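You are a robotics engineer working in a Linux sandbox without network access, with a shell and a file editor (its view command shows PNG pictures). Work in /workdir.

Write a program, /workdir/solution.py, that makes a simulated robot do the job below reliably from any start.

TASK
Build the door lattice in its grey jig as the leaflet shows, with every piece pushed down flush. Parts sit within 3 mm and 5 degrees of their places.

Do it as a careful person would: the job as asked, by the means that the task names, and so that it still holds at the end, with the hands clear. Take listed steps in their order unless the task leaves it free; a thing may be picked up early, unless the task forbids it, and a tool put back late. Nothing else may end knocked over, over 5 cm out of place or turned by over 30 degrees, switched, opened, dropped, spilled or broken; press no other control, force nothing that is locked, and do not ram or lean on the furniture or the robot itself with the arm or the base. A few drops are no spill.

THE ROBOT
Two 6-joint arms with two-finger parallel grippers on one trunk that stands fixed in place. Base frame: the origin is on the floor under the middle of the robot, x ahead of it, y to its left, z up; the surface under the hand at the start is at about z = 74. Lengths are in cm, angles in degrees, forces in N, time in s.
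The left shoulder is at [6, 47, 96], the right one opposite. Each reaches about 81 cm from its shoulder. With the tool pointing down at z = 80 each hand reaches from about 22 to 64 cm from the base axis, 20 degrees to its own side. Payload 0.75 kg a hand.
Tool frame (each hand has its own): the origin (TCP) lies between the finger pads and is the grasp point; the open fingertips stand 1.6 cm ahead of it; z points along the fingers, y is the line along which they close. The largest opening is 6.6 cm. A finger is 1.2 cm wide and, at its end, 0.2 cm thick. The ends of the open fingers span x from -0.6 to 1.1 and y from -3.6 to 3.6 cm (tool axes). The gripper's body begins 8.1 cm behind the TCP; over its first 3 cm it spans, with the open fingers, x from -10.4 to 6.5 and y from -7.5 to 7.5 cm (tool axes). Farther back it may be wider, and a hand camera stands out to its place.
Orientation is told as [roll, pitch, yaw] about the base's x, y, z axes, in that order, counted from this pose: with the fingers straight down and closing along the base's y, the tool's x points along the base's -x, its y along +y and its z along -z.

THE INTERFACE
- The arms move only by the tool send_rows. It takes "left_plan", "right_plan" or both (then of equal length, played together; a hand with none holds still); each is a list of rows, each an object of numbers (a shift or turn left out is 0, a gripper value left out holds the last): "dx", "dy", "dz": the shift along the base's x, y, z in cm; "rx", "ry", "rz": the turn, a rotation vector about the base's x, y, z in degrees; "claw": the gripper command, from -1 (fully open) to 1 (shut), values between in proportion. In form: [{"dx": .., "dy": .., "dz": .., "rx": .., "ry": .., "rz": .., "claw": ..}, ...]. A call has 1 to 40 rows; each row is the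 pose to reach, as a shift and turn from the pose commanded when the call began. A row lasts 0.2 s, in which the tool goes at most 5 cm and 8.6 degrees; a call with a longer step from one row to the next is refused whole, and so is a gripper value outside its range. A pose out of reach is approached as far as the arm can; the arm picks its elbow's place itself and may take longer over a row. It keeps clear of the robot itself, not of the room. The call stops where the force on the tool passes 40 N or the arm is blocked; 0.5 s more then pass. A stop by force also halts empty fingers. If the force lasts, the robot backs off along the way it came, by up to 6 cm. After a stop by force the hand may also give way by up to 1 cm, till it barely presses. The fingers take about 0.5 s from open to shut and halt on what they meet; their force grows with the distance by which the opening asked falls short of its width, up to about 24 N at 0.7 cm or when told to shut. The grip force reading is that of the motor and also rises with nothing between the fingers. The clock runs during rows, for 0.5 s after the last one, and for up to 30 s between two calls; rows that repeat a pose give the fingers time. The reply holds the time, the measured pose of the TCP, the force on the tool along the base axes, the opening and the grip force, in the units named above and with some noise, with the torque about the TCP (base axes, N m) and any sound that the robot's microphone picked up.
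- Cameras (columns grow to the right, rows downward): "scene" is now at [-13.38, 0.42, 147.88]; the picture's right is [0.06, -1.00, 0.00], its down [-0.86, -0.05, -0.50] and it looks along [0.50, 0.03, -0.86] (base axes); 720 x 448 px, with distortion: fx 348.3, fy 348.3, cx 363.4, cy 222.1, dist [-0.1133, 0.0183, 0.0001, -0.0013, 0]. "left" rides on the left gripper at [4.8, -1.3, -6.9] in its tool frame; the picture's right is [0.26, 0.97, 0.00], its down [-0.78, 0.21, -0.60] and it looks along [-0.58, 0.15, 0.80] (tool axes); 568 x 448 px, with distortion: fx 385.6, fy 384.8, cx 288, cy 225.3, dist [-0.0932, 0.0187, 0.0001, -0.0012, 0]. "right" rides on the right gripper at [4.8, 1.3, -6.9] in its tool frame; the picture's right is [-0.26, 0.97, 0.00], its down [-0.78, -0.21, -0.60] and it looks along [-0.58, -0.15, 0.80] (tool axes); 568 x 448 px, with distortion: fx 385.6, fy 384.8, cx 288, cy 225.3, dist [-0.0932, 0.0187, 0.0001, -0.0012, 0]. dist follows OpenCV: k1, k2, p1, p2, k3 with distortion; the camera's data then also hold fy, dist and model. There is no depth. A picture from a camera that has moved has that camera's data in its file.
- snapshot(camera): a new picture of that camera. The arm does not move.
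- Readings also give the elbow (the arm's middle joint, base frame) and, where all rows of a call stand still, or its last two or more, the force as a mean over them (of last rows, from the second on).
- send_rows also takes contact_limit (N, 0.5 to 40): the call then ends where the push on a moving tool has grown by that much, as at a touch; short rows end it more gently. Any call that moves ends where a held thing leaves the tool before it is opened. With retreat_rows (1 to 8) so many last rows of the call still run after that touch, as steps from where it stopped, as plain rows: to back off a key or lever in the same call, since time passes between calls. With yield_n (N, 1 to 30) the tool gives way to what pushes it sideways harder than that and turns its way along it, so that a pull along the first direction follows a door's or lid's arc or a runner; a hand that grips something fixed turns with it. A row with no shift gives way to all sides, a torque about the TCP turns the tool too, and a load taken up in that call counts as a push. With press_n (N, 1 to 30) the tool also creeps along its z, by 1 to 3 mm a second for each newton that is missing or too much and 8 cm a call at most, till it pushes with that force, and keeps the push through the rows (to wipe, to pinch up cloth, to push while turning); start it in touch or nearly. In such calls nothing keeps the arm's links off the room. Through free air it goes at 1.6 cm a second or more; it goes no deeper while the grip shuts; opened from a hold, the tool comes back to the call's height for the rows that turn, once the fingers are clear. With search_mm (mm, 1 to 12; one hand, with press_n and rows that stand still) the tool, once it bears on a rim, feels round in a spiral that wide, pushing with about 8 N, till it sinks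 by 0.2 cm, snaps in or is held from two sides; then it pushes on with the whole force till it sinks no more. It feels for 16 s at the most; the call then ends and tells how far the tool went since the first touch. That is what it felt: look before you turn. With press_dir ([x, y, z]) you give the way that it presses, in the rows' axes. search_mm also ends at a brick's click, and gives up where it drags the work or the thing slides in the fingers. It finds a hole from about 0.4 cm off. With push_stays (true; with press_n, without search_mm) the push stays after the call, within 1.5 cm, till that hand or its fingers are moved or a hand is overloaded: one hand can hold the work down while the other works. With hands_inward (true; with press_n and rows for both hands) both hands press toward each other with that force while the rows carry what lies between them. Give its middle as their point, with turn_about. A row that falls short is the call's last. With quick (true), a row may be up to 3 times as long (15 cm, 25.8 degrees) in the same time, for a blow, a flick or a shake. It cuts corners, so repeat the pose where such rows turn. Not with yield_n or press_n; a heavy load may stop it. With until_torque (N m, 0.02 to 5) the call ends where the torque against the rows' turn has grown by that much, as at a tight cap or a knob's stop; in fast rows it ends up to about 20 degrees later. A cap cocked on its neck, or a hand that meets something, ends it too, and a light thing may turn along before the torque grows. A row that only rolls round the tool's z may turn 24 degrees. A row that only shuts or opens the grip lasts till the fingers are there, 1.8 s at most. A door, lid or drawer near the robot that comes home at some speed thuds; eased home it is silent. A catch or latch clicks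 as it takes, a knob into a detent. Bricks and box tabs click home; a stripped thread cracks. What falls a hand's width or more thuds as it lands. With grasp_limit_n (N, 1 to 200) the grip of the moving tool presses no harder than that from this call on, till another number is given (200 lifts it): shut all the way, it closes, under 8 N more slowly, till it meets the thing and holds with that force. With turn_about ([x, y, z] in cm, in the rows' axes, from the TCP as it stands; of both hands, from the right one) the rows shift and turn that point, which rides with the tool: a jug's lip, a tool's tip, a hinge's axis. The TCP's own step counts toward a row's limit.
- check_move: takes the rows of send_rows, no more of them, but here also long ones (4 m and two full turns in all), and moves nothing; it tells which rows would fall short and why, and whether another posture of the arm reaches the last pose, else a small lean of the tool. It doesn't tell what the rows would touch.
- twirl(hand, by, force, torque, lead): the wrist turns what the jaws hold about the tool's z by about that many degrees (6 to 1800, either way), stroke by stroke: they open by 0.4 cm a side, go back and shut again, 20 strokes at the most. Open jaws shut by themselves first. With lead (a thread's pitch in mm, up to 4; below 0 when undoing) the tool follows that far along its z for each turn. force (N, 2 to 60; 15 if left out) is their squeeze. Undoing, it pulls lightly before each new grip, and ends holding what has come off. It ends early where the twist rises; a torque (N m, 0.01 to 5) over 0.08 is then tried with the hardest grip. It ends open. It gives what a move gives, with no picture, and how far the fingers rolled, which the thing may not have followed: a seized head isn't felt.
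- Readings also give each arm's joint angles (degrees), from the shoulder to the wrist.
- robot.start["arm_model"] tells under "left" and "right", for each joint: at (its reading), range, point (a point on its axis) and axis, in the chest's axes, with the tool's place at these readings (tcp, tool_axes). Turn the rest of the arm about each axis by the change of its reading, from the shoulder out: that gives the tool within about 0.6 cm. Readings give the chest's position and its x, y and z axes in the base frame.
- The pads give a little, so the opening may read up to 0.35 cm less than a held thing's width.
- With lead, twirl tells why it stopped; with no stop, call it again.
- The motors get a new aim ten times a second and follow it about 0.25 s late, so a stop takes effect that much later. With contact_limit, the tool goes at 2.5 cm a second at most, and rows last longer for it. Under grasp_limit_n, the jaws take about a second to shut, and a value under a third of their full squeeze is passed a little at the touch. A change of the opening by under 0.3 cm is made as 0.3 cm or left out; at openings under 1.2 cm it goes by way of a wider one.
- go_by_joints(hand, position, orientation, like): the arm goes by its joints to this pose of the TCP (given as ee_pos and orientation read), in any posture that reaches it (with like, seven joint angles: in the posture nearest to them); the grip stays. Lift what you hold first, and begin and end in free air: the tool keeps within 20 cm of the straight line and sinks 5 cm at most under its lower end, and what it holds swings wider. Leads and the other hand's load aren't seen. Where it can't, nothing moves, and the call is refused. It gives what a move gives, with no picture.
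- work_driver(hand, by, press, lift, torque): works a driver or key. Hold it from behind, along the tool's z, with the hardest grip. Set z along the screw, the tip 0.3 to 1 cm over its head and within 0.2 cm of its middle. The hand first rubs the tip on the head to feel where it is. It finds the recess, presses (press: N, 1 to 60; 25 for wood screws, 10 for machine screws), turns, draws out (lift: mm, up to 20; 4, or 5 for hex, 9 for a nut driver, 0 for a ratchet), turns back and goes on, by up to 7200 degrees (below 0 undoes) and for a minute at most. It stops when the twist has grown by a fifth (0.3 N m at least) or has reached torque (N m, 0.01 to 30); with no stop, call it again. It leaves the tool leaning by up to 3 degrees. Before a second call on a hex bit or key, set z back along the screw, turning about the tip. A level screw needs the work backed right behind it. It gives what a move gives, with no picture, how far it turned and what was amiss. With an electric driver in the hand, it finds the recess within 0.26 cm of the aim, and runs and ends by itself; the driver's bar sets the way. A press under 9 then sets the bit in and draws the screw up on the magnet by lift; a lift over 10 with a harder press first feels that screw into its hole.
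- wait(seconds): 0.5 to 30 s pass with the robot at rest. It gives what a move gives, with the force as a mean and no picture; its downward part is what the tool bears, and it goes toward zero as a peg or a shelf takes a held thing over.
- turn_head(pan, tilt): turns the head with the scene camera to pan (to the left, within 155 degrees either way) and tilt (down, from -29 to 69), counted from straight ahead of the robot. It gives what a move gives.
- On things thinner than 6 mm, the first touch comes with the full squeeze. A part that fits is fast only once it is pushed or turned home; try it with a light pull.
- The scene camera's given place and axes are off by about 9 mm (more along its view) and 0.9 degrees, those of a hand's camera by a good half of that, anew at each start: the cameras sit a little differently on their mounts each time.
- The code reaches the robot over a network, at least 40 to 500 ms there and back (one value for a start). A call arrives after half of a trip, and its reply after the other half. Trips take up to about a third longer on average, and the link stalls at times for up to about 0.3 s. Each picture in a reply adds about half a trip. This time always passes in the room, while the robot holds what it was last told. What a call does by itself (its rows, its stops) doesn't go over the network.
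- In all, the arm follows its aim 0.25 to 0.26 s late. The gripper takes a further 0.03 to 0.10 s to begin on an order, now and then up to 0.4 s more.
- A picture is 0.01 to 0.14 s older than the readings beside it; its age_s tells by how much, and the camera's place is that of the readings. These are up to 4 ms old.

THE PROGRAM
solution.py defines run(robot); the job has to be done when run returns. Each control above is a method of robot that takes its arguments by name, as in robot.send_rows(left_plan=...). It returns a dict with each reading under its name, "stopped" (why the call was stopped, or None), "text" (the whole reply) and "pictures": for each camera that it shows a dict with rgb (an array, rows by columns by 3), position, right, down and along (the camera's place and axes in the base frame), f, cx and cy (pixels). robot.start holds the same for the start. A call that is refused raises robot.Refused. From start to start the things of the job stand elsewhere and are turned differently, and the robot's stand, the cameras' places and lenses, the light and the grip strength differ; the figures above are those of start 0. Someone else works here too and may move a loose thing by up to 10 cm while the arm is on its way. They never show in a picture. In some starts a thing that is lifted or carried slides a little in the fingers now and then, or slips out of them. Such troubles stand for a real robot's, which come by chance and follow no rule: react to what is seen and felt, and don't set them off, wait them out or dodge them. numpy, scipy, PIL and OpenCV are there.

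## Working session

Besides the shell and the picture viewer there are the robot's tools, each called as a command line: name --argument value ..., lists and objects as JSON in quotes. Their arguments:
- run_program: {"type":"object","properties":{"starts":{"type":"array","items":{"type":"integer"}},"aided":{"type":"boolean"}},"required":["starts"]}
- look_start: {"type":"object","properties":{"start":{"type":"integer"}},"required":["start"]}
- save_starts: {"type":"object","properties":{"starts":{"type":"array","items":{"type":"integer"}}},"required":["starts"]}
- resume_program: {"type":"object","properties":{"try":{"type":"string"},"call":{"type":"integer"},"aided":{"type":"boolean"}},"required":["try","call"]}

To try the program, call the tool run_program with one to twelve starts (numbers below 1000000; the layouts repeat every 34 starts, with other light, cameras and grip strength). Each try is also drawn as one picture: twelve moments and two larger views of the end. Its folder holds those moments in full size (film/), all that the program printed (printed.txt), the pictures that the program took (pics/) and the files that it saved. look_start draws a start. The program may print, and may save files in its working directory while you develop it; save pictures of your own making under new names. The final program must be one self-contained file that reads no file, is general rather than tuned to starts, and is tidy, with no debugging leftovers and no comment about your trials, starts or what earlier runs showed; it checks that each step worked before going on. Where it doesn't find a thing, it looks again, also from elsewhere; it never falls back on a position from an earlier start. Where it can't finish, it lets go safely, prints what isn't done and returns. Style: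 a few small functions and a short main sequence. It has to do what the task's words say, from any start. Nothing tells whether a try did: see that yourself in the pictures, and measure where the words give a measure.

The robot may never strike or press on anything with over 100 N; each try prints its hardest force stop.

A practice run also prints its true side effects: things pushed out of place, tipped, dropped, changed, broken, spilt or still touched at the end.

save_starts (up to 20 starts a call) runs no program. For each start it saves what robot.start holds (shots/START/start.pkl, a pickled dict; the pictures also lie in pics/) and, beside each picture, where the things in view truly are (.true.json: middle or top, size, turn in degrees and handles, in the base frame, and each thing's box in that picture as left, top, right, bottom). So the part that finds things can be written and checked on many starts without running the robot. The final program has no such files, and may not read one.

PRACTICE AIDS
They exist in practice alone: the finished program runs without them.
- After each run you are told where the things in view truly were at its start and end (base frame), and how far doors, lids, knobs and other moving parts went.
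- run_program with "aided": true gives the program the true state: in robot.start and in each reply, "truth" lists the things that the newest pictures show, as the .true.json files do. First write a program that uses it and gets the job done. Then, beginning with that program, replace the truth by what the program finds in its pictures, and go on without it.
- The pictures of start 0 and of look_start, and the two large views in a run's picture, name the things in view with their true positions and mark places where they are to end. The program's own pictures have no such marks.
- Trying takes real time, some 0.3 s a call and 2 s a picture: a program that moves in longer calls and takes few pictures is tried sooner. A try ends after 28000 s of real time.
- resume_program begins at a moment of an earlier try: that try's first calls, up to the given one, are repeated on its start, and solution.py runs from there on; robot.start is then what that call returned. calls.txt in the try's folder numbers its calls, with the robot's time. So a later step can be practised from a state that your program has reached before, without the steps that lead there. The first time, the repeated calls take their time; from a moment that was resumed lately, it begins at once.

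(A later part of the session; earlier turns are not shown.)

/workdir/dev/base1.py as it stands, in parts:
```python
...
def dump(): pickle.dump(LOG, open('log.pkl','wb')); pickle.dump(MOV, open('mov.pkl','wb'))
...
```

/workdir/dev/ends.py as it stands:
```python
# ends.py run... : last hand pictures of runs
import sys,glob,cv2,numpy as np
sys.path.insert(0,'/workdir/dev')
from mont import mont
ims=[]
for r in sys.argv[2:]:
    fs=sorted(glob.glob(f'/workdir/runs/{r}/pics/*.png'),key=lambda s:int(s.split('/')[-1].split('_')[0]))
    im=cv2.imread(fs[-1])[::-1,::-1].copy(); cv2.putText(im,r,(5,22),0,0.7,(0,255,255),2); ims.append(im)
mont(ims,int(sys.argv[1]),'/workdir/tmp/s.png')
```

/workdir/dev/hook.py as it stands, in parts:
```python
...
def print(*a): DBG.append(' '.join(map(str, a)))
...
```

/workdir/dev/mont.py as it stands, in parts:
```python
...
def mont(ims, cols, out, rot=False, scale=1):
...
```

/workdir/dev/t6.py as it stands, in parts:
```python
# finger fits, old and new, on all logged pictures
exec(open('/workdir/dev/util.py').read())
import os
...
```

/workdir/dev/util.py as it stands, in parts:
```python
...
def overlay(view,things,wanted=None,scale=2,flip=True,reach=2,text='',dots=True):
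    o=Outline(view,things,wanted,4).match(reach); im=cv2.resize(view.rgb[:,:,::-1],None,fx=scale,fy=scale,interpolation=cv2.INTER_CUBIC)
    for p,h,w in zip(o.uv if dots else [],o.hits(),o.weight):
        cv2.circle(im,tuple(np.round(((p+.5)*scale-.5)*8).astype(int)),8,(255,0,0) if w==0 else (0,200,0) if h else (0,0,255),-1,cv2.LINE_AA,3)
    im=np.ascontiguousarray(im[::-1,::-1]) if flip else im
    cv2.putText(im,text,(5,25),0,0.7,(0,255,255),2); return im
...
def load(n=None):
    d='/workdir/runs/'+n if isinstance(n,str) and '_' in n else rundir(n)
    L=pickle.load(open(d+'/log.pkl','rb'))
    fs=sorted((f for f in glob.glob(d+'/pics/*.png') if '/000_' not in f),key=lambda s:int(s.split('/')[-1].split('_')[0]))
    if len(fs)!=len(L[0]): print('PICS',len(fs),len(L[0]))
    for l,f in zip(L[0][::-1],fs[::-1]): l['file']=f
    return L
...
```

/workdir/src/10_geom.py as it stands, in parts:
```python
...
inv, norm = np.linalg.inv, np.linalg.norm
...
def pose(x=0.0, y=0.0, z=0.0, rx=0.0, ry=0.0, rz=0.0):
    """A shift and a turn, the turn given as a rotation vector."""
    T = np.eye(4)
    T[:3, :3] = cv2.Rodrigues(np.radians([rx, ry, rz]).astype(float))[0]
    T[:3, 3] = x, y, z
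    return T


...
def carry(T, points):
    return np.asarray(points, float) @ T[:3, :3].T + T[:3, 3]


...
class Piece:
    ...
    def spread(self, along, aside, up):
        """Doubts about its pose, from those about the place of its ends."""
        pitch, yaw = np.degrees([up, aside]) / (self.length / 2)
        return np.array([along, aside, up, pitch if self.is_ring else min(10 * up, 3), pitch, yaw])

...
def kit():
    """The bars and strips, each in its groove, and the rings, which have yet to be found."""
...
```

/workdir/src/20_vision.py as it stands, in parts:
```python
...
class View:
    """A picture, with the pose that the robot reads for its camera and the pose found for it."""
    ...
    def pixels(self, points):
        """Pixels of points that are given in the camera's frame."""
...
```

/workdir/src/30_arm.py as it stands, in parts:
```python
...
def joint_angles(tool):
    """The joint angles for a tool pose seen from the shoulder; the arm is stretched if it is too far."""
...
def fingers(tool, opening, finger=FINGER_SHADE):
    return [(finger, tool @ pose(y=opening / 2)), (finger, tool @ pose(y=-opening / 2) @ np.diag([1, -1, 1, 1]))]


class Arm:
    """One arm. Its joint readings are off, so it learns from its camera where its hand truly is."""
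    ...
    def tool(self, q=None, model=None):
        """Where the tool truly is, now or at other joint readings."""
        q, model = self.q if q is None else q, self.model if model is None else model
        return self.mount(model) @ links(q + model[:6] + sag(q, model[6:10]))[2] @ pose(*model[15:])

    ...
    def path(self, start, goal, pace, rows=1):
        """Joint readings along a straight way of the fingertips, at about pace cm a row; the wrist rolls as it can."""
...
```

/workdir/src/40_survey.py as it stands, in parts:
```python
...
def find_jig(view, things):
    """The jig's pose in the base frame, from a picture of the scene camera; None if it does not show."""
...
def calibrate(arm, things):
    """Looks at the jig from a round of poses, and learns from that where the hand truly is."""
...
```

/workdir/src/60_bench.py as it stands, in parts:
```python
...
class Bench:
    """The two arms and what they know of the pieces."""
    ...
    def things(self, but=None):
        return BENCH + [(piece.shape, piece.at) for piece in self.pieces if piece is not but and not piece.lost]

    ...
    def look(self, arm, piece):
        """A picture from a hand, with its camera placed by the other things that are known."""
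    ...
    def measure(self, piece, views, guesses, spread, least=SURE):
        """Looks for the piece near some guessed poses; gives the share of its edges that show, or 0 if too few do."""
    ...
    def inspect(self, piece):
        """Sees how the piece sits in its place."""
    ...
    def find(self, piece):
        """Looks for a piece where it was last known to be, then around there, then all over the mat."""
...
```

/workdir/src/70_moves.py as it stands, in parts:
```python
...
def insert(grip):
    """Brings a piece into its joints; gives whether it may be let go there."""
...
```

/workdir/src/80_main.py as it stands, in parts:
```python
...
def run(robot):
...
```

```bash
cd /workdir; ls runs/044_start75; head -30 runs/044_start75/calls.txt | cut -c1-200; python3 dev/ends.py 2 044_start{73,75,77,83}
```

```text
calls.txt
film
film.png
pics
printed.txt
solution.py
1 1.8 s go_by_joints
2 3.1 s go_by_joints
3 4.5 s turn_head
4 4.9 s snapshot
5 9.6 s send_rows
6 10.9 s send_rows
7 11.2 s snapshot
8 12.8 s send_rows
9 13.1 s snapshot
10 15.3 s send_rows
11 15.6 s snapshot
12 18.1 s send_rows
13 18.4 s snapshot
14 21.3 s send_rows
15 21.6 s snapshot
16 26.1 s send_rows
17 26.3 s snapshot
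18 30.3 s send_rows
19 30.6 s snapshot
20 33.7 s send_rows
21 33.9 s snapshot
22 36.6 s send_rows
23 36.8 s snapshot
24 39.4 s send_rows
25 43.4 s send_rows
26 44.7 s send_rows
27 45.0 s snapshot
28 46.6 s send_rows
29 46.9 s snapshot
30 49.3 s send_rows
```

View /workdir/tmp/s.png

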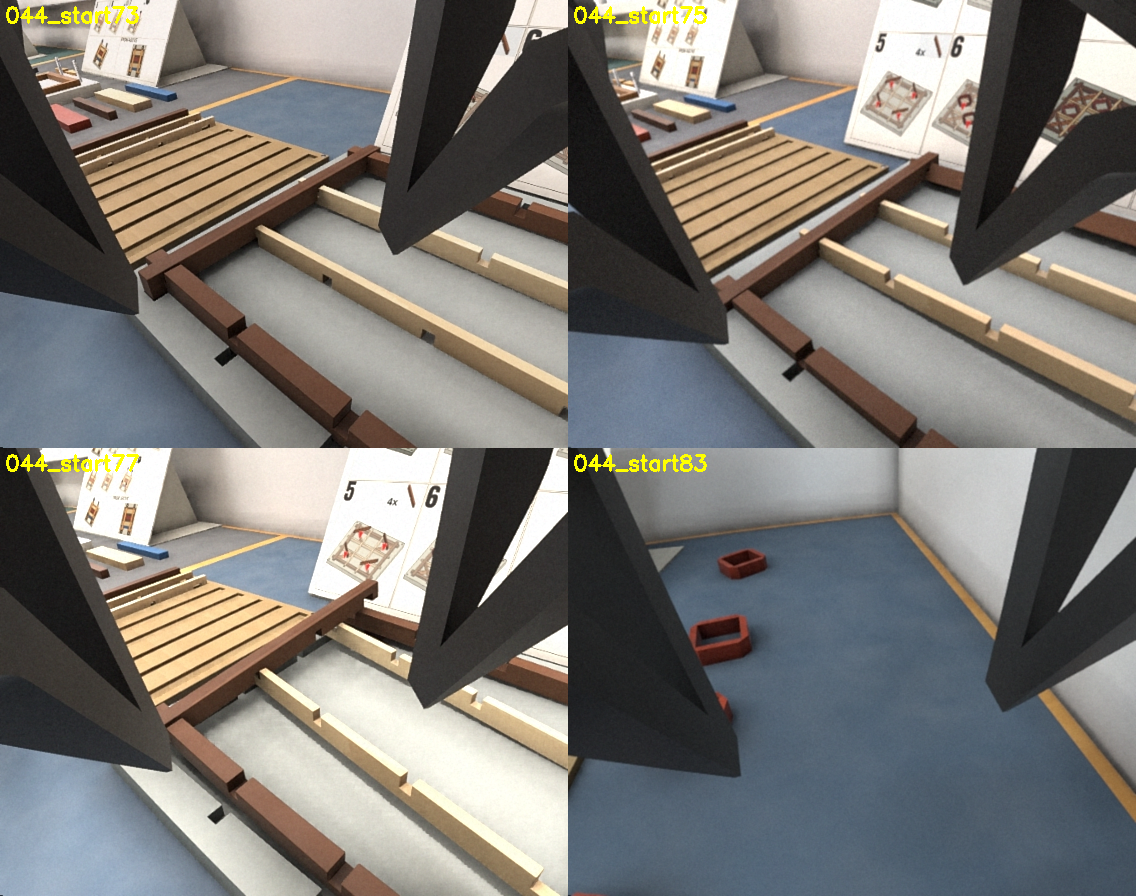

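View /workdir/runs/044_start83/film.png

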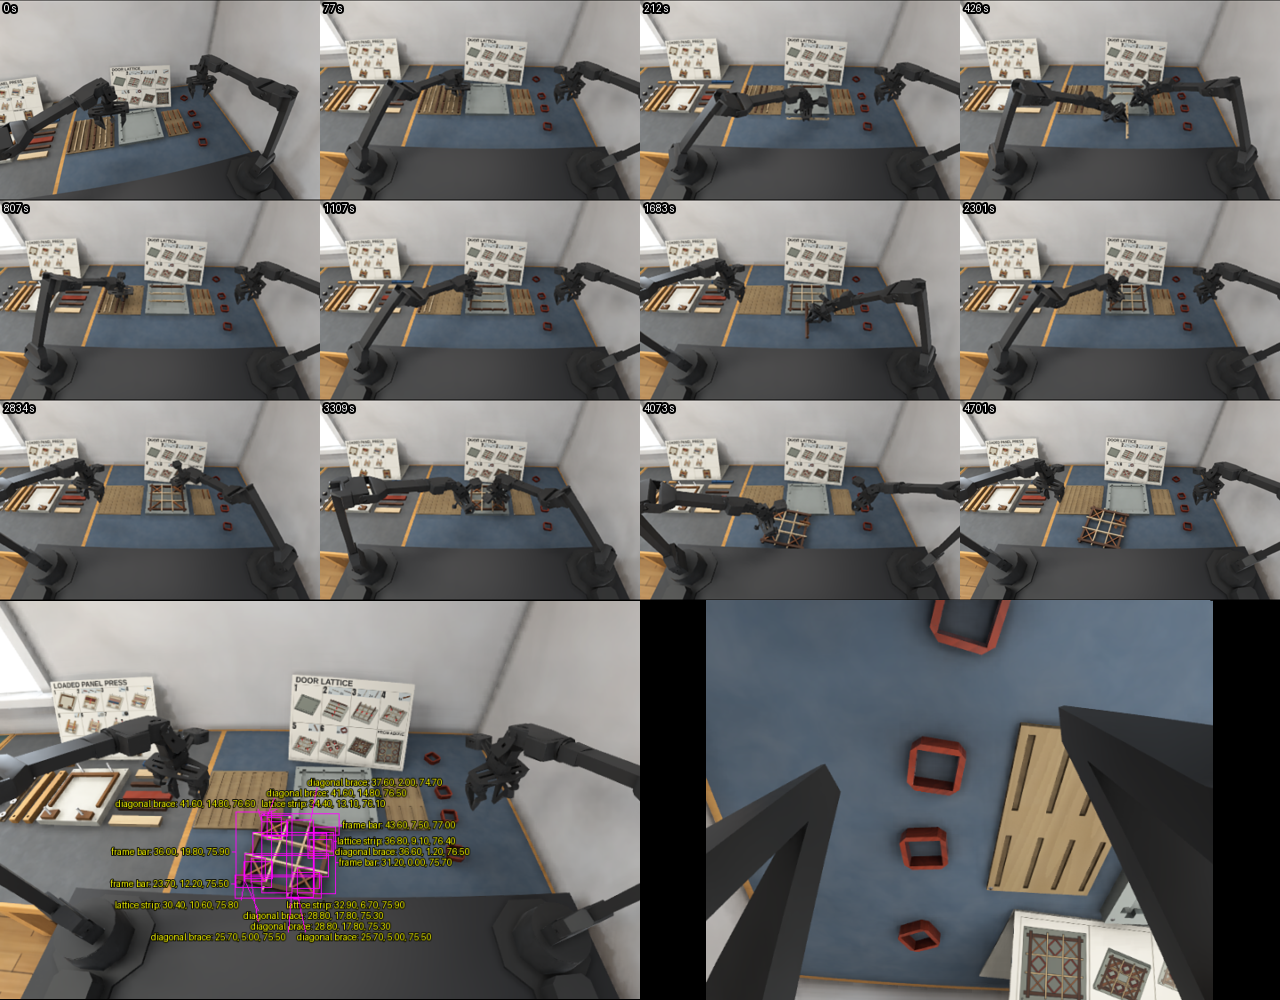

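```bash
cd /workdir && grep -h "# DEBUG" src/[1-8]*.py | grep -v "^ *print(\|^ *keep(\|^ *checkpoint(" ; cat dev/mont.py | head -20; ls runs/044_start73/pics | head -8; ls runs/044_start73/pics/*.png | wc -l; cat runs/044_start73/pics/$(ls runs/044_start73/pics | grep json | sed -n 10p); cat > dev/seq.py <<'EOF'
# seq.py run first last step cols scale [side] : a run's pictures in sequence
import sys,glob,cv2,numpy as np
sys.path.insert(0,'/workdir/dev')
from mont import mont
r,a,b,st,cols,sc=sys.argv[1],*map(int,sys.argv[2:6]),float(sys.argv[6])
fs=sorted((f for f in glob.glob(f'/workdir/runs/{r}/pics/*.png') if '/000_' not in f),key=lambda s:int(s.split('/')[-1].split('_')[0]))
snaps=[l.split()[:2] for l in open(f'/workdir/runs/{r}/calls.txt') if 'snapshot' in l]
ims=[]
for k in [k for k in range(a,min(b,len(fs))) if len(sys.argv)<8 or sys.argv[7] in fs[k]][::st]:
    im=cv2.resize(cv2.imread(fs[k])[::-1,::-1],None,fx=sc,fy=sc,interpolation=cv2.INTER_AREA).copy()
    cv2.putText(im,f"{k}{fs[k].split('_')[-1][0]} c{snaps[k][0]}",(3,15),0,0.5,(0,255,255),2); ims.append(im)
print(len(fs),len(snaps)); mont(ims,cols,'/workdir/tmp/s.png')
EOF
python3 dev/seq.py 044_start73 19 75 1 8 0.45
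```

```text
        first = view.at  # DEBUG
import sys, cv2, numpy as np
def mont(ims, cols, out, rot=False, scale=1):
    ims=[cv2.imread(i) if isinstance(i,str) else i for i in ims]
    if rot: ims=[i[::-1,::-1] for i in ims]
    h=max(i.shape[0] for i in ims); w=max(i.shape[1] for i in ims)
    ims=[cv2.copyMakeBorder(np.ascontiguousarray(i),0,h-i.shape[0],0,w-i.shape[1],cv2.BORDER_CONSTANT) for i in ims]
    while len(ims)%cols: ims.append(np.zeros_like(ims[0]))
    m=np.vstack([np.hstack(ims[i:i+cols]) for i in range(0,len(ims),cols)])
    if scale!=1: m=cv2.resize(m,None,fx=scale,fy=scale,interpolation=cv2.INTER_CUBIC if scale>1 else cv2.INTER_AREA)
    cv2.imwrite(out,m)
if __name__=='__main__':
    mont(sys.argv[5:], int(sys.argv[2]), sys.argv[1], sys.argv[3]=='1', float(sys.argv[4]))
def plot(series, title='', size=(600, 420), lines=False):
    """series: list of (x, y, colour)"""
    W,H=size; im=np.full((H,W,3),255,np.uint8)
    xs=np.concatenate([np.ravel(s[0]) for s in series]); ys=np.concatenate([np.ravel(s[1]) for s in series])
    x0,x1,y0,y1=xs.min(),xs.max(),ys.min(),ys.max(); x1+=1e-6; y1+=1e-6
    X=lambda x:(45+(np.array(x)-x0)/(x1-x0)*(W-60)).astype(int); Y=lambda y:(H-25-(np.array(y)-y0)/(y1-y0)*(H-50)).astype(int)
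    def ticks(a,b):
        st=10**np.floor(np.log10((b-a)/3)); st*=5 if (b-a)/st>20 else 2 if (b-a)/st>10 else 1
000_left.json
000_left.png
000_right.json
000_right.png
000_scene.json
000_scene.png
004_scene.json
004_scene.png
256
{"position": [42.51, -1.74, 86.55], "right": [-0.2354, 0.9646, -0.1188], "down": [0.3079, 0.1899, 0.9323], "along": [0.9219, 0.1828, -0.3416], "f": 385.6, "cx": 288.0, "cy": 225.3, "fy": 384.8, "dist": [-0.0932, 0.0187, 0.0001, -0.0012, 0], "model": "radial", "age_s": 0.141}253 253
```

View /workdir/tmp/s.png

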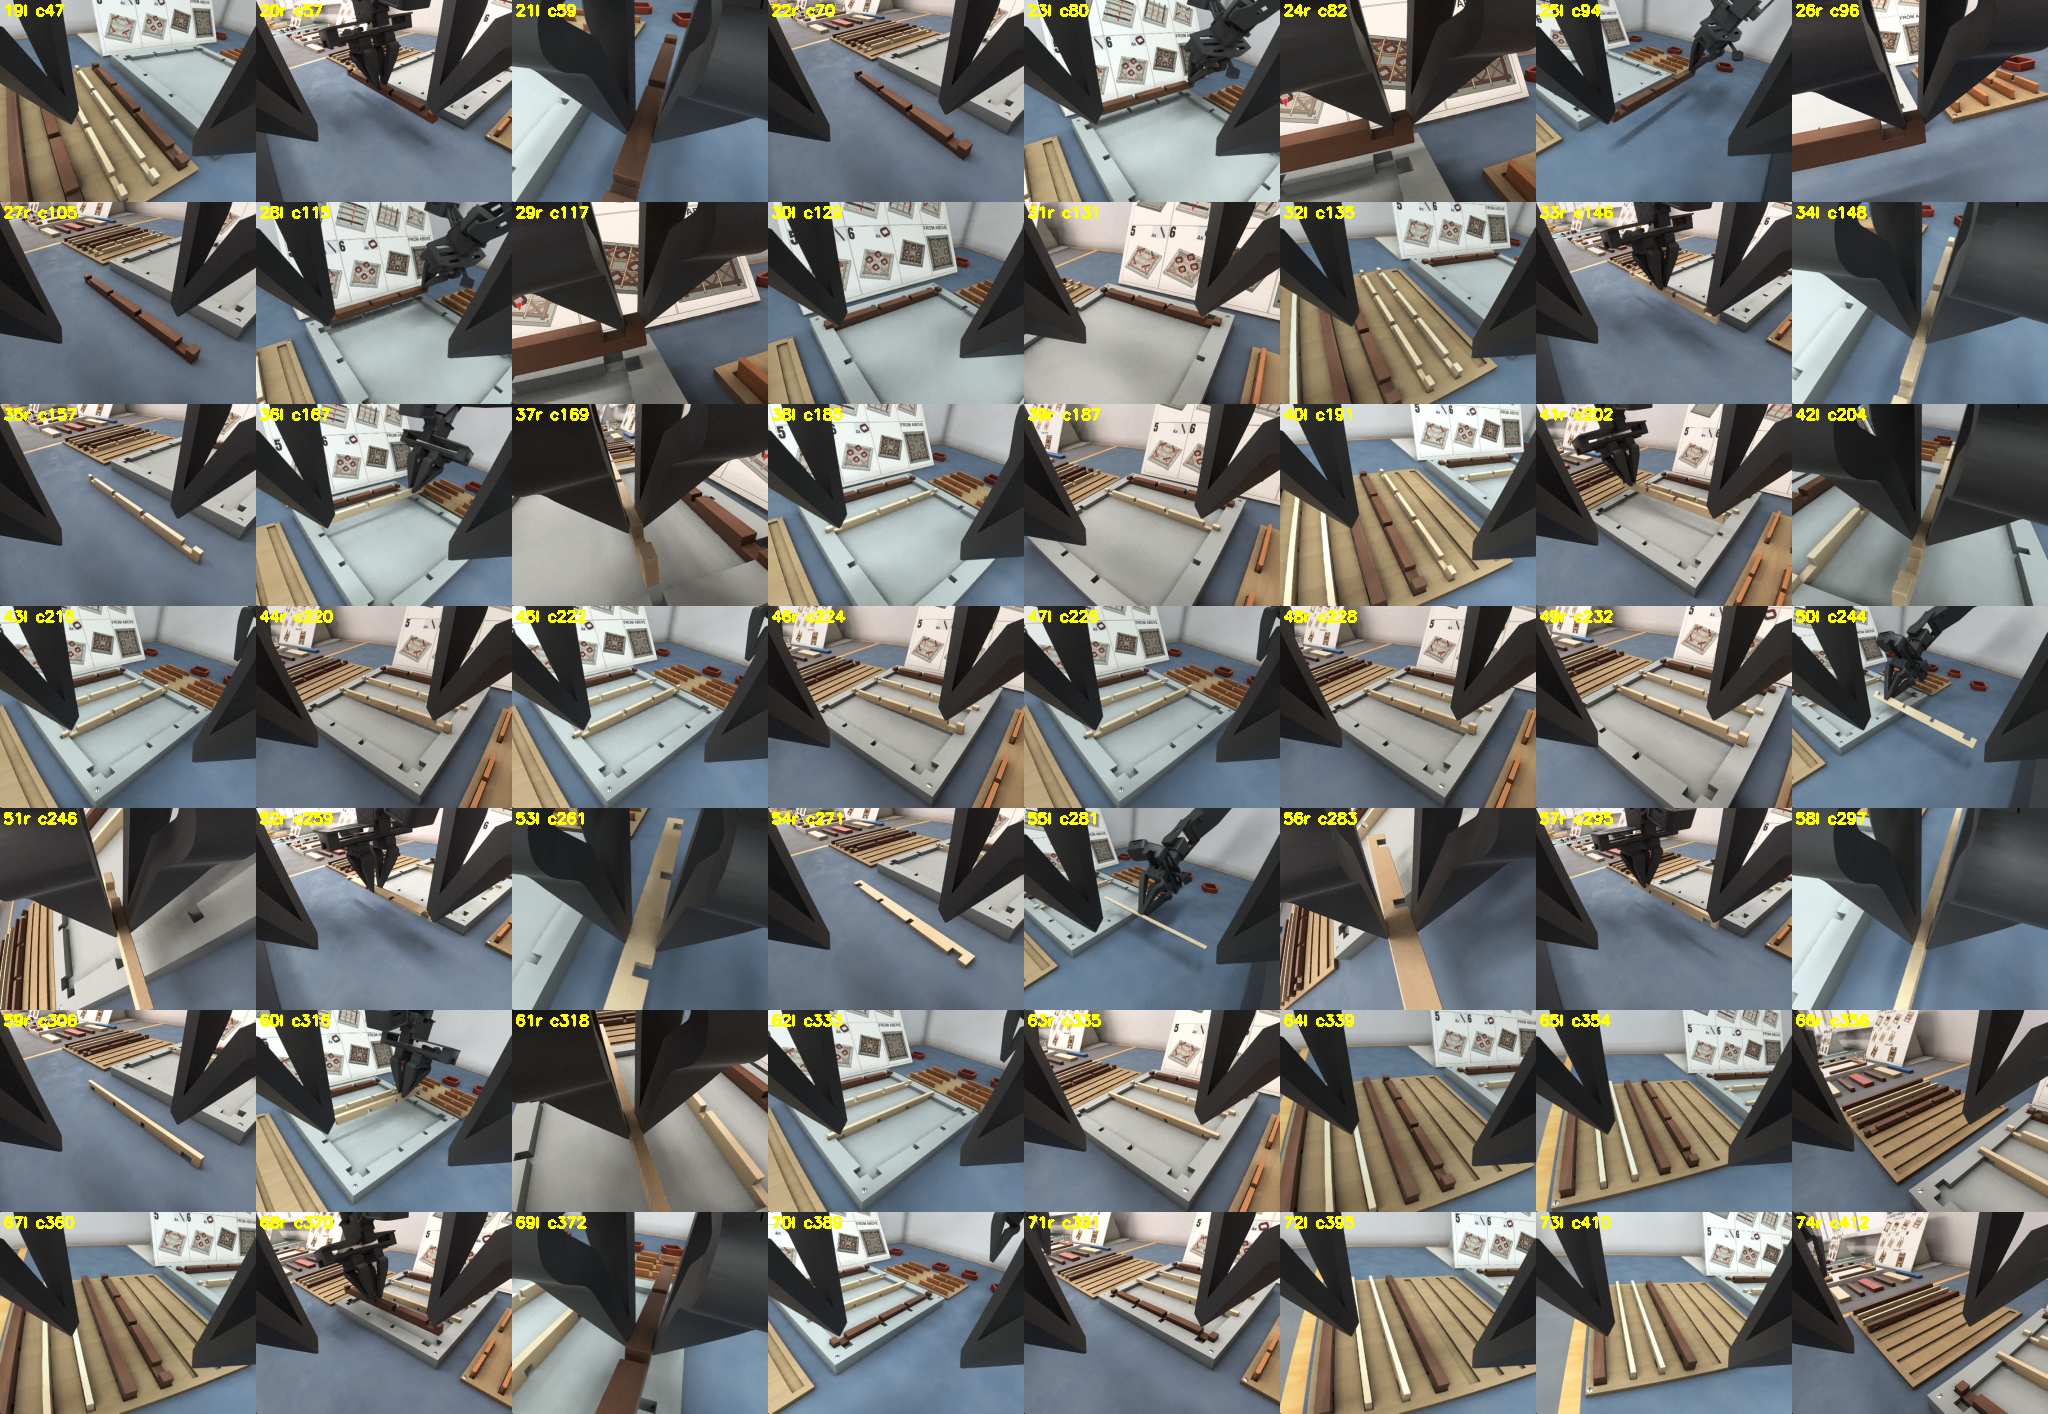

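```bash
cd /workdir && cat > dev/off.py <<'EOF'
# offline perception for runs without a log
exec(open('/workdir/dev/util.py').read())
import json,os
_print=print
class Off:
    def __init__(s,run):
        d='/workdir/runs/'+run; n=run.split('start')[1]
        s.fs=sorted((f for f in glob.glob(d+'/pics/*.png') if '/000_' not in f),key=lambda s:int(s.split('/')[-1].split('_')[0]))
        s.b=b=Bench.__new__(Bench); b.pieces=kit(); b.arms=[]; cache=f'/workdir/tmp/cal{n}.pkl'
        if os.path.exists(cache):
            for dd in pickle.load(open(cache,'rb')): a=Arm.__new__(Arm); vars(a).update(dd); b.arms.append(a)
        else:
            logs=glob.glob(f'/workdir/runs/*_start{n}/log.pkl')
            st=pickle.load(open(logs[0],'rb'))[3] if logs else pickle.load(open(f'/workdir/shots/{n}/start.pkl','rb'))
            R=type('R',(),{'start':st}); b.arms=[Arm(R,'left'),Arm(R,'right')]
            jig=find_jig(View(s.pic(0)),b.things()); k=1
            for a in b.arms:
                a.jig=jig; a.move=a.grip=lambda *x,**y:None; a.opening=6.6; it=iter(range(k,99)); a.snapshot=lambda:s.view(next(it)); calibrate(a,b.things()); k=next(it)
                del a.move,a.grip,a.snapshot,a.robot
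            pickle.dump([vars(a) for a in b.arms],open(cache,'wb'))
    def pic(s,k): return dict(json.load(open(s.fs[k][:-3]+'json')),rgb=cv2.imread(s.fs[k])[:,:,::-1].copy())
    def arm(s,k): return s.b.arms['right' in s.fs[k]]
    def view(s,k,opening=6.6):
        v=View(s.pic(k)); a=s.arm(k); a.q=joint_angles(pose(*-a.shoulder)@v.read@inv(a.given_camera)); a.opening=opening
        v.at=a.tool()@a.camera; v.shades=fingers(a.tool(),opening); return v
    def looks(s,piece,*ks,opening=(6.6,6.6)):
        for k,o in zip(ks,opening): s.view(k,o)
        out=[]
        for k,o in zip(ks,opening):
            a=s.arm(k); a.rest=lambda:None; a.snapshot=lambda:s.view(k,o); out.append(s.b.look(a,piece))
        return out
    def done(s,n):
        for p in s.b.pieces[:n]: p.at=p.place.copy()
        return s.b.pieces[n]
def show(items,half=None,scale=2,cols=2,out='/workdir/tmp/s.png'):
    ims=[]
    for v,th,text in items:
        im=overlay(v,th,[len(th)-1],scale,False)
        if half:
            u=(v.pixels(carry(inv(v.at),th[-1][1][:3,3]))*scale).astype(int); hx,hy=half[0]*scale,half[1]*scale
            im=cv2.copyMakeBorder(im,hy,hy,hx,hx,0); u=np.clip(u,0,np.array(im.shape[1::-1])-[2*hx+1,2*hy+1]); im=im[u[1]:u[1]+2*hy,u[0]:u[0]+2*hx]
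        im=np.ascontiguousarray(im[::-1,::-1]); cv2.putText(im,text,(5,22),0,0.7,(0,255,255),2); ims.append(im)
    mont(ims,cols,out)
def print(*a):
    if not str(a[0]).startswith(('    look','  cal')): _print(*a)
EOF
cat > dev/t7.py <<'EOF'
exec(open('/workdir/dev/off.py').read())
o=Off('044_start73'); b=o.b; p=o.done(2); p.at=p.place.copy(); I=[]
vs=o.looks(p,43,44); b.views=lambda *a:vs; 
global keep
def keep(n,views,th): I.extend((v,th,n) for v in views)
b.inspect(p); print(p.lost)
vs=o.looks(p,45,46); b.find(p)
vs=o.looks(p,49); p.lost=False
at=p.at
for r in (0,180): b.measure(p,vs,[at@pose(rx=r)],p.spread(.3,.2,.02),1)
show(I[:2]+I[-4:],(200,110),3)
EOF
python3 dev/t7.py
```

```text
    measure bar 3 0.7 [-0.18  0.04  0.43  3.55  2.33  0.05] [-3.34 -0.18  0.33  0.96  4.62 90.  ]
    measure bar 3 0.7 [-0.18  0.04  0.43  3.74  2.26  0.12] [-3.34 -0.18  0.33  1.16  4.72 90.07]
True
    measure bar 3 0.68 [-0.18  0.05  1.24  3.84  2.26  0.12] [-3.35 -0.18  0.34  1.24  4.79 90.07]
    seek bar 3 -3.3 0.0 0.98 [-2.78 -0.19 -0.04  1.17  0.24 92.31]
    measure bar 3 0.79 [   1.55    0.57    0.39 -178.83    3.42    4.35] [ -3.35  -0.17   0.36 126.92 127.25  -4.63]
    measure bar 3 0.78 [-0.05  0.   -0.    0.02 -0.03  0.02] [ -3.34  -0.23   0.36 126.95 127.22  -4.68]
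    measure bar 3 0.68 [-0.01 -0.   -0.    0.08  0.01  0.03] [-3.34 -0.18  0.35 -0.18  3.34 90.16]
```

View /workdir/tmp/s.png

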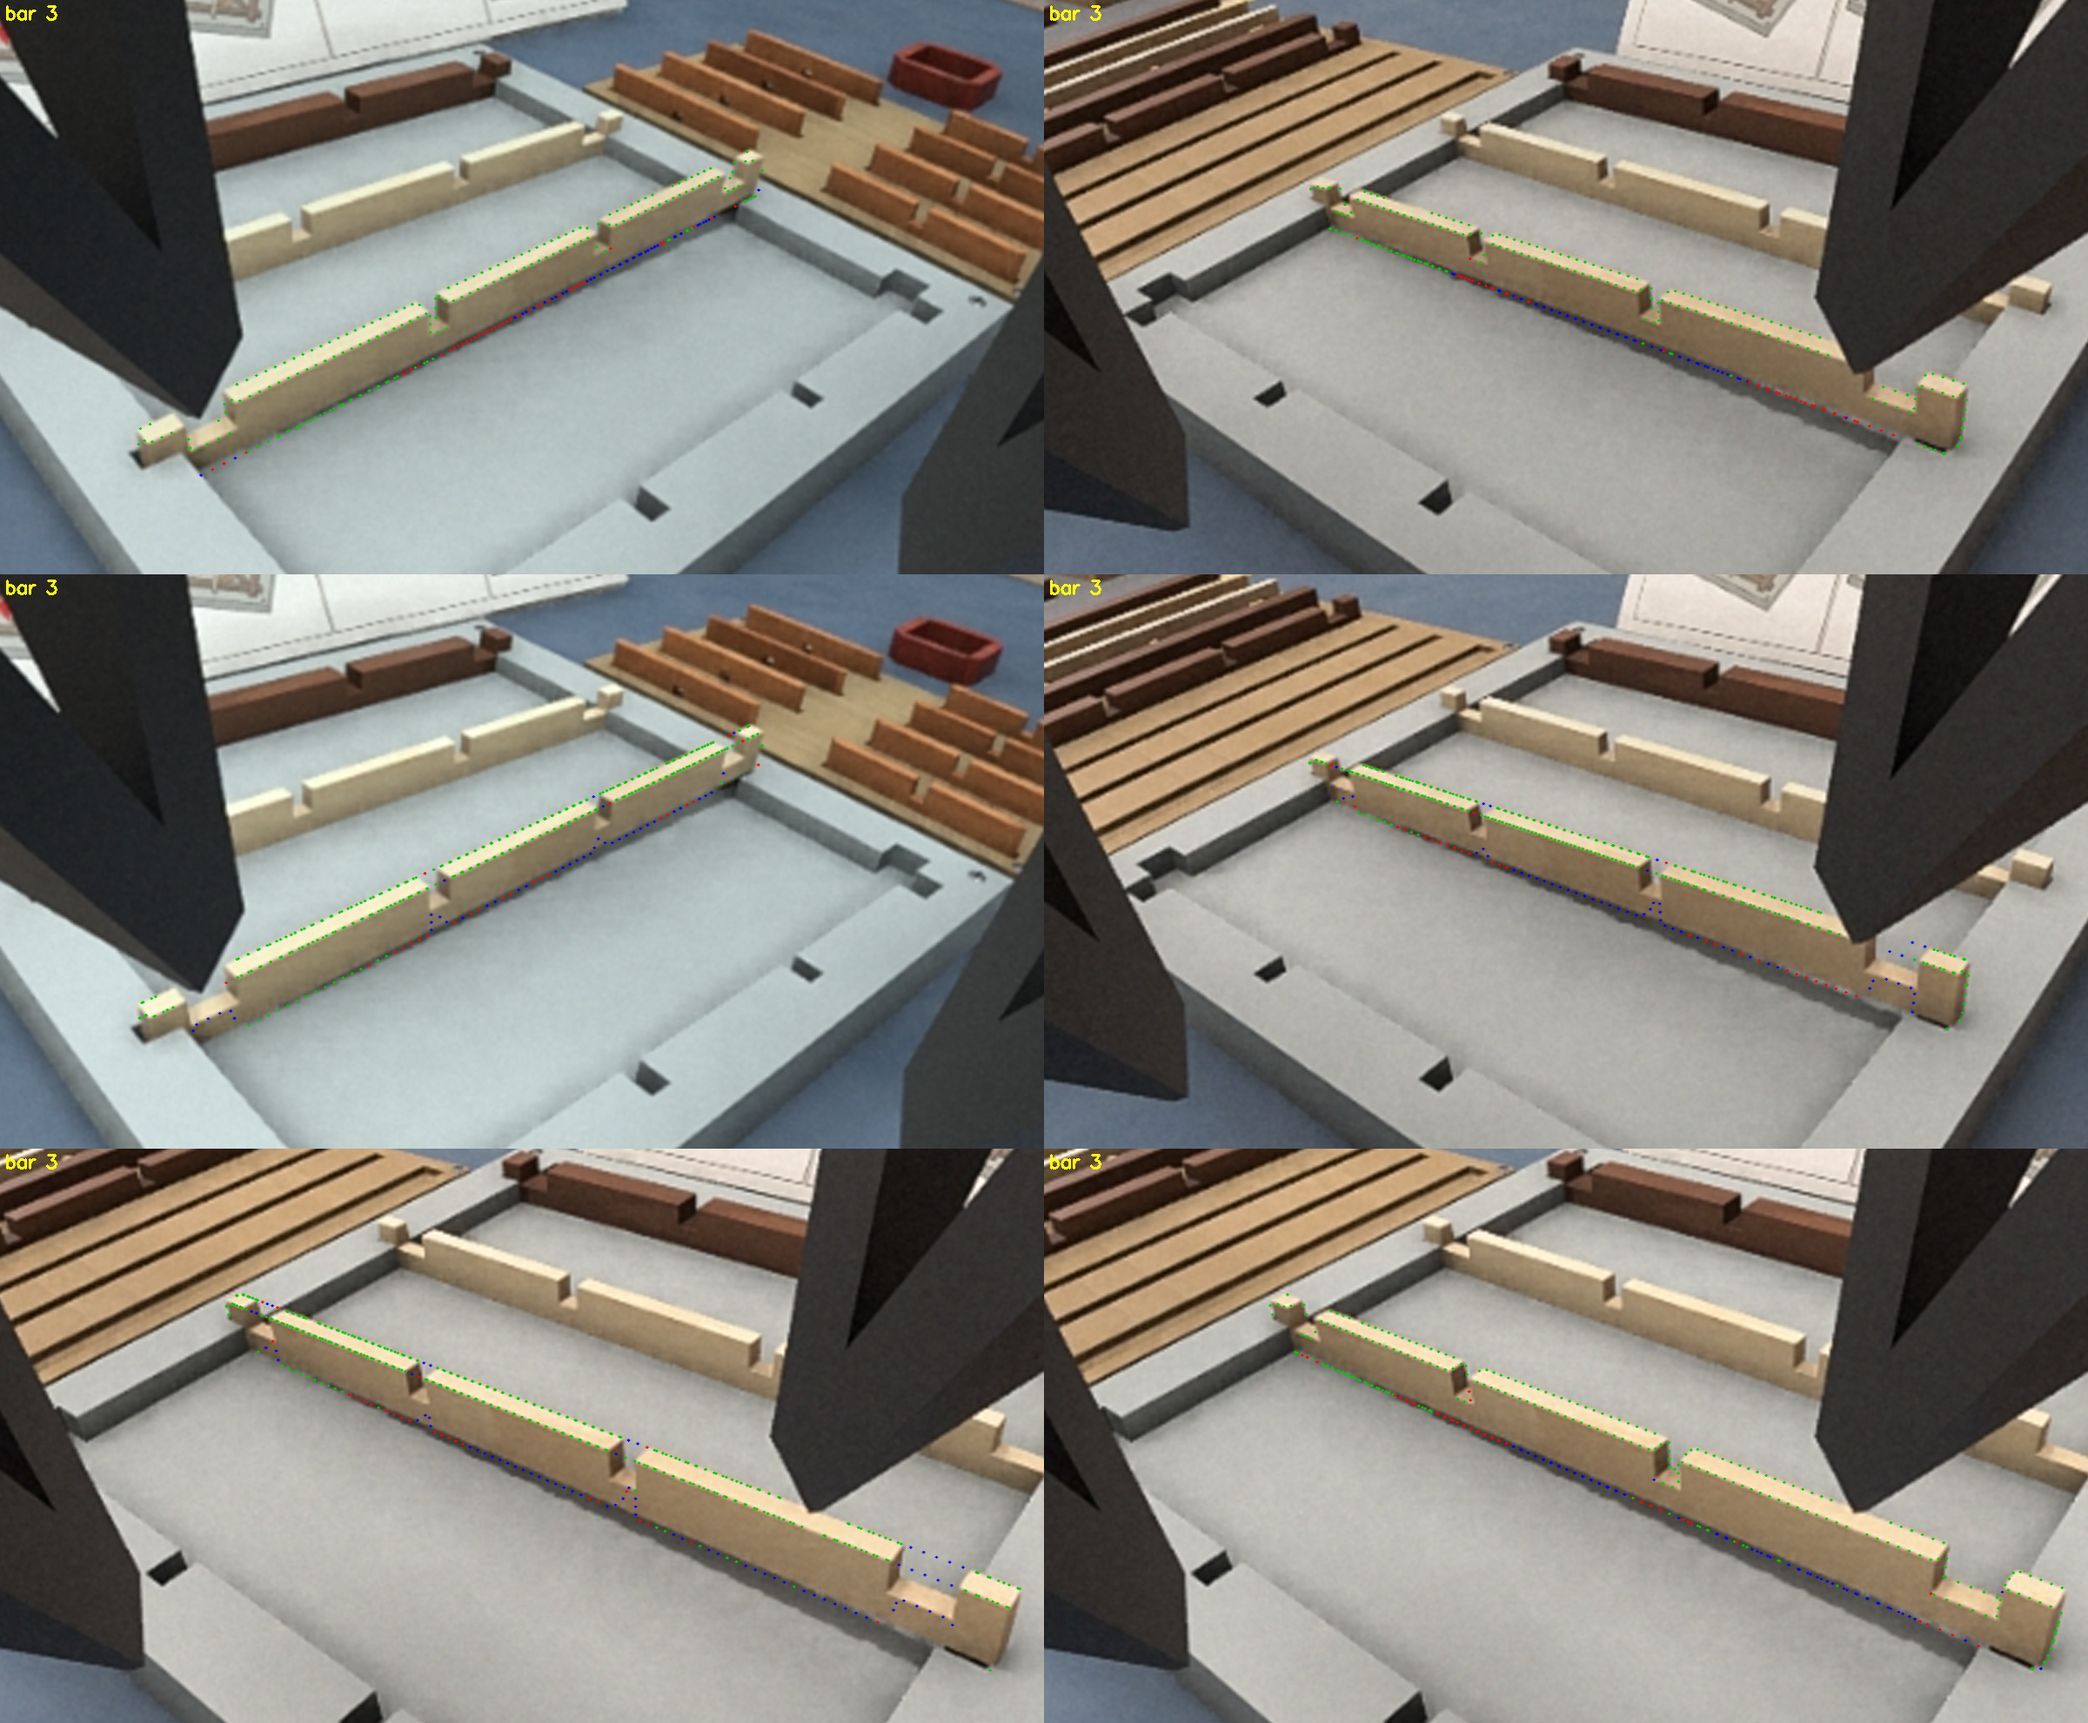

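```bash
cd /workdir && python3 dev/seq.py 044_start77 19 140 2 8 0.45 && cp tmp/s.png tmp/s2.png && python3 dev/seq.py 044_start75 40 130 1 8 0.45 right
```

```text
114 114
226 226
```

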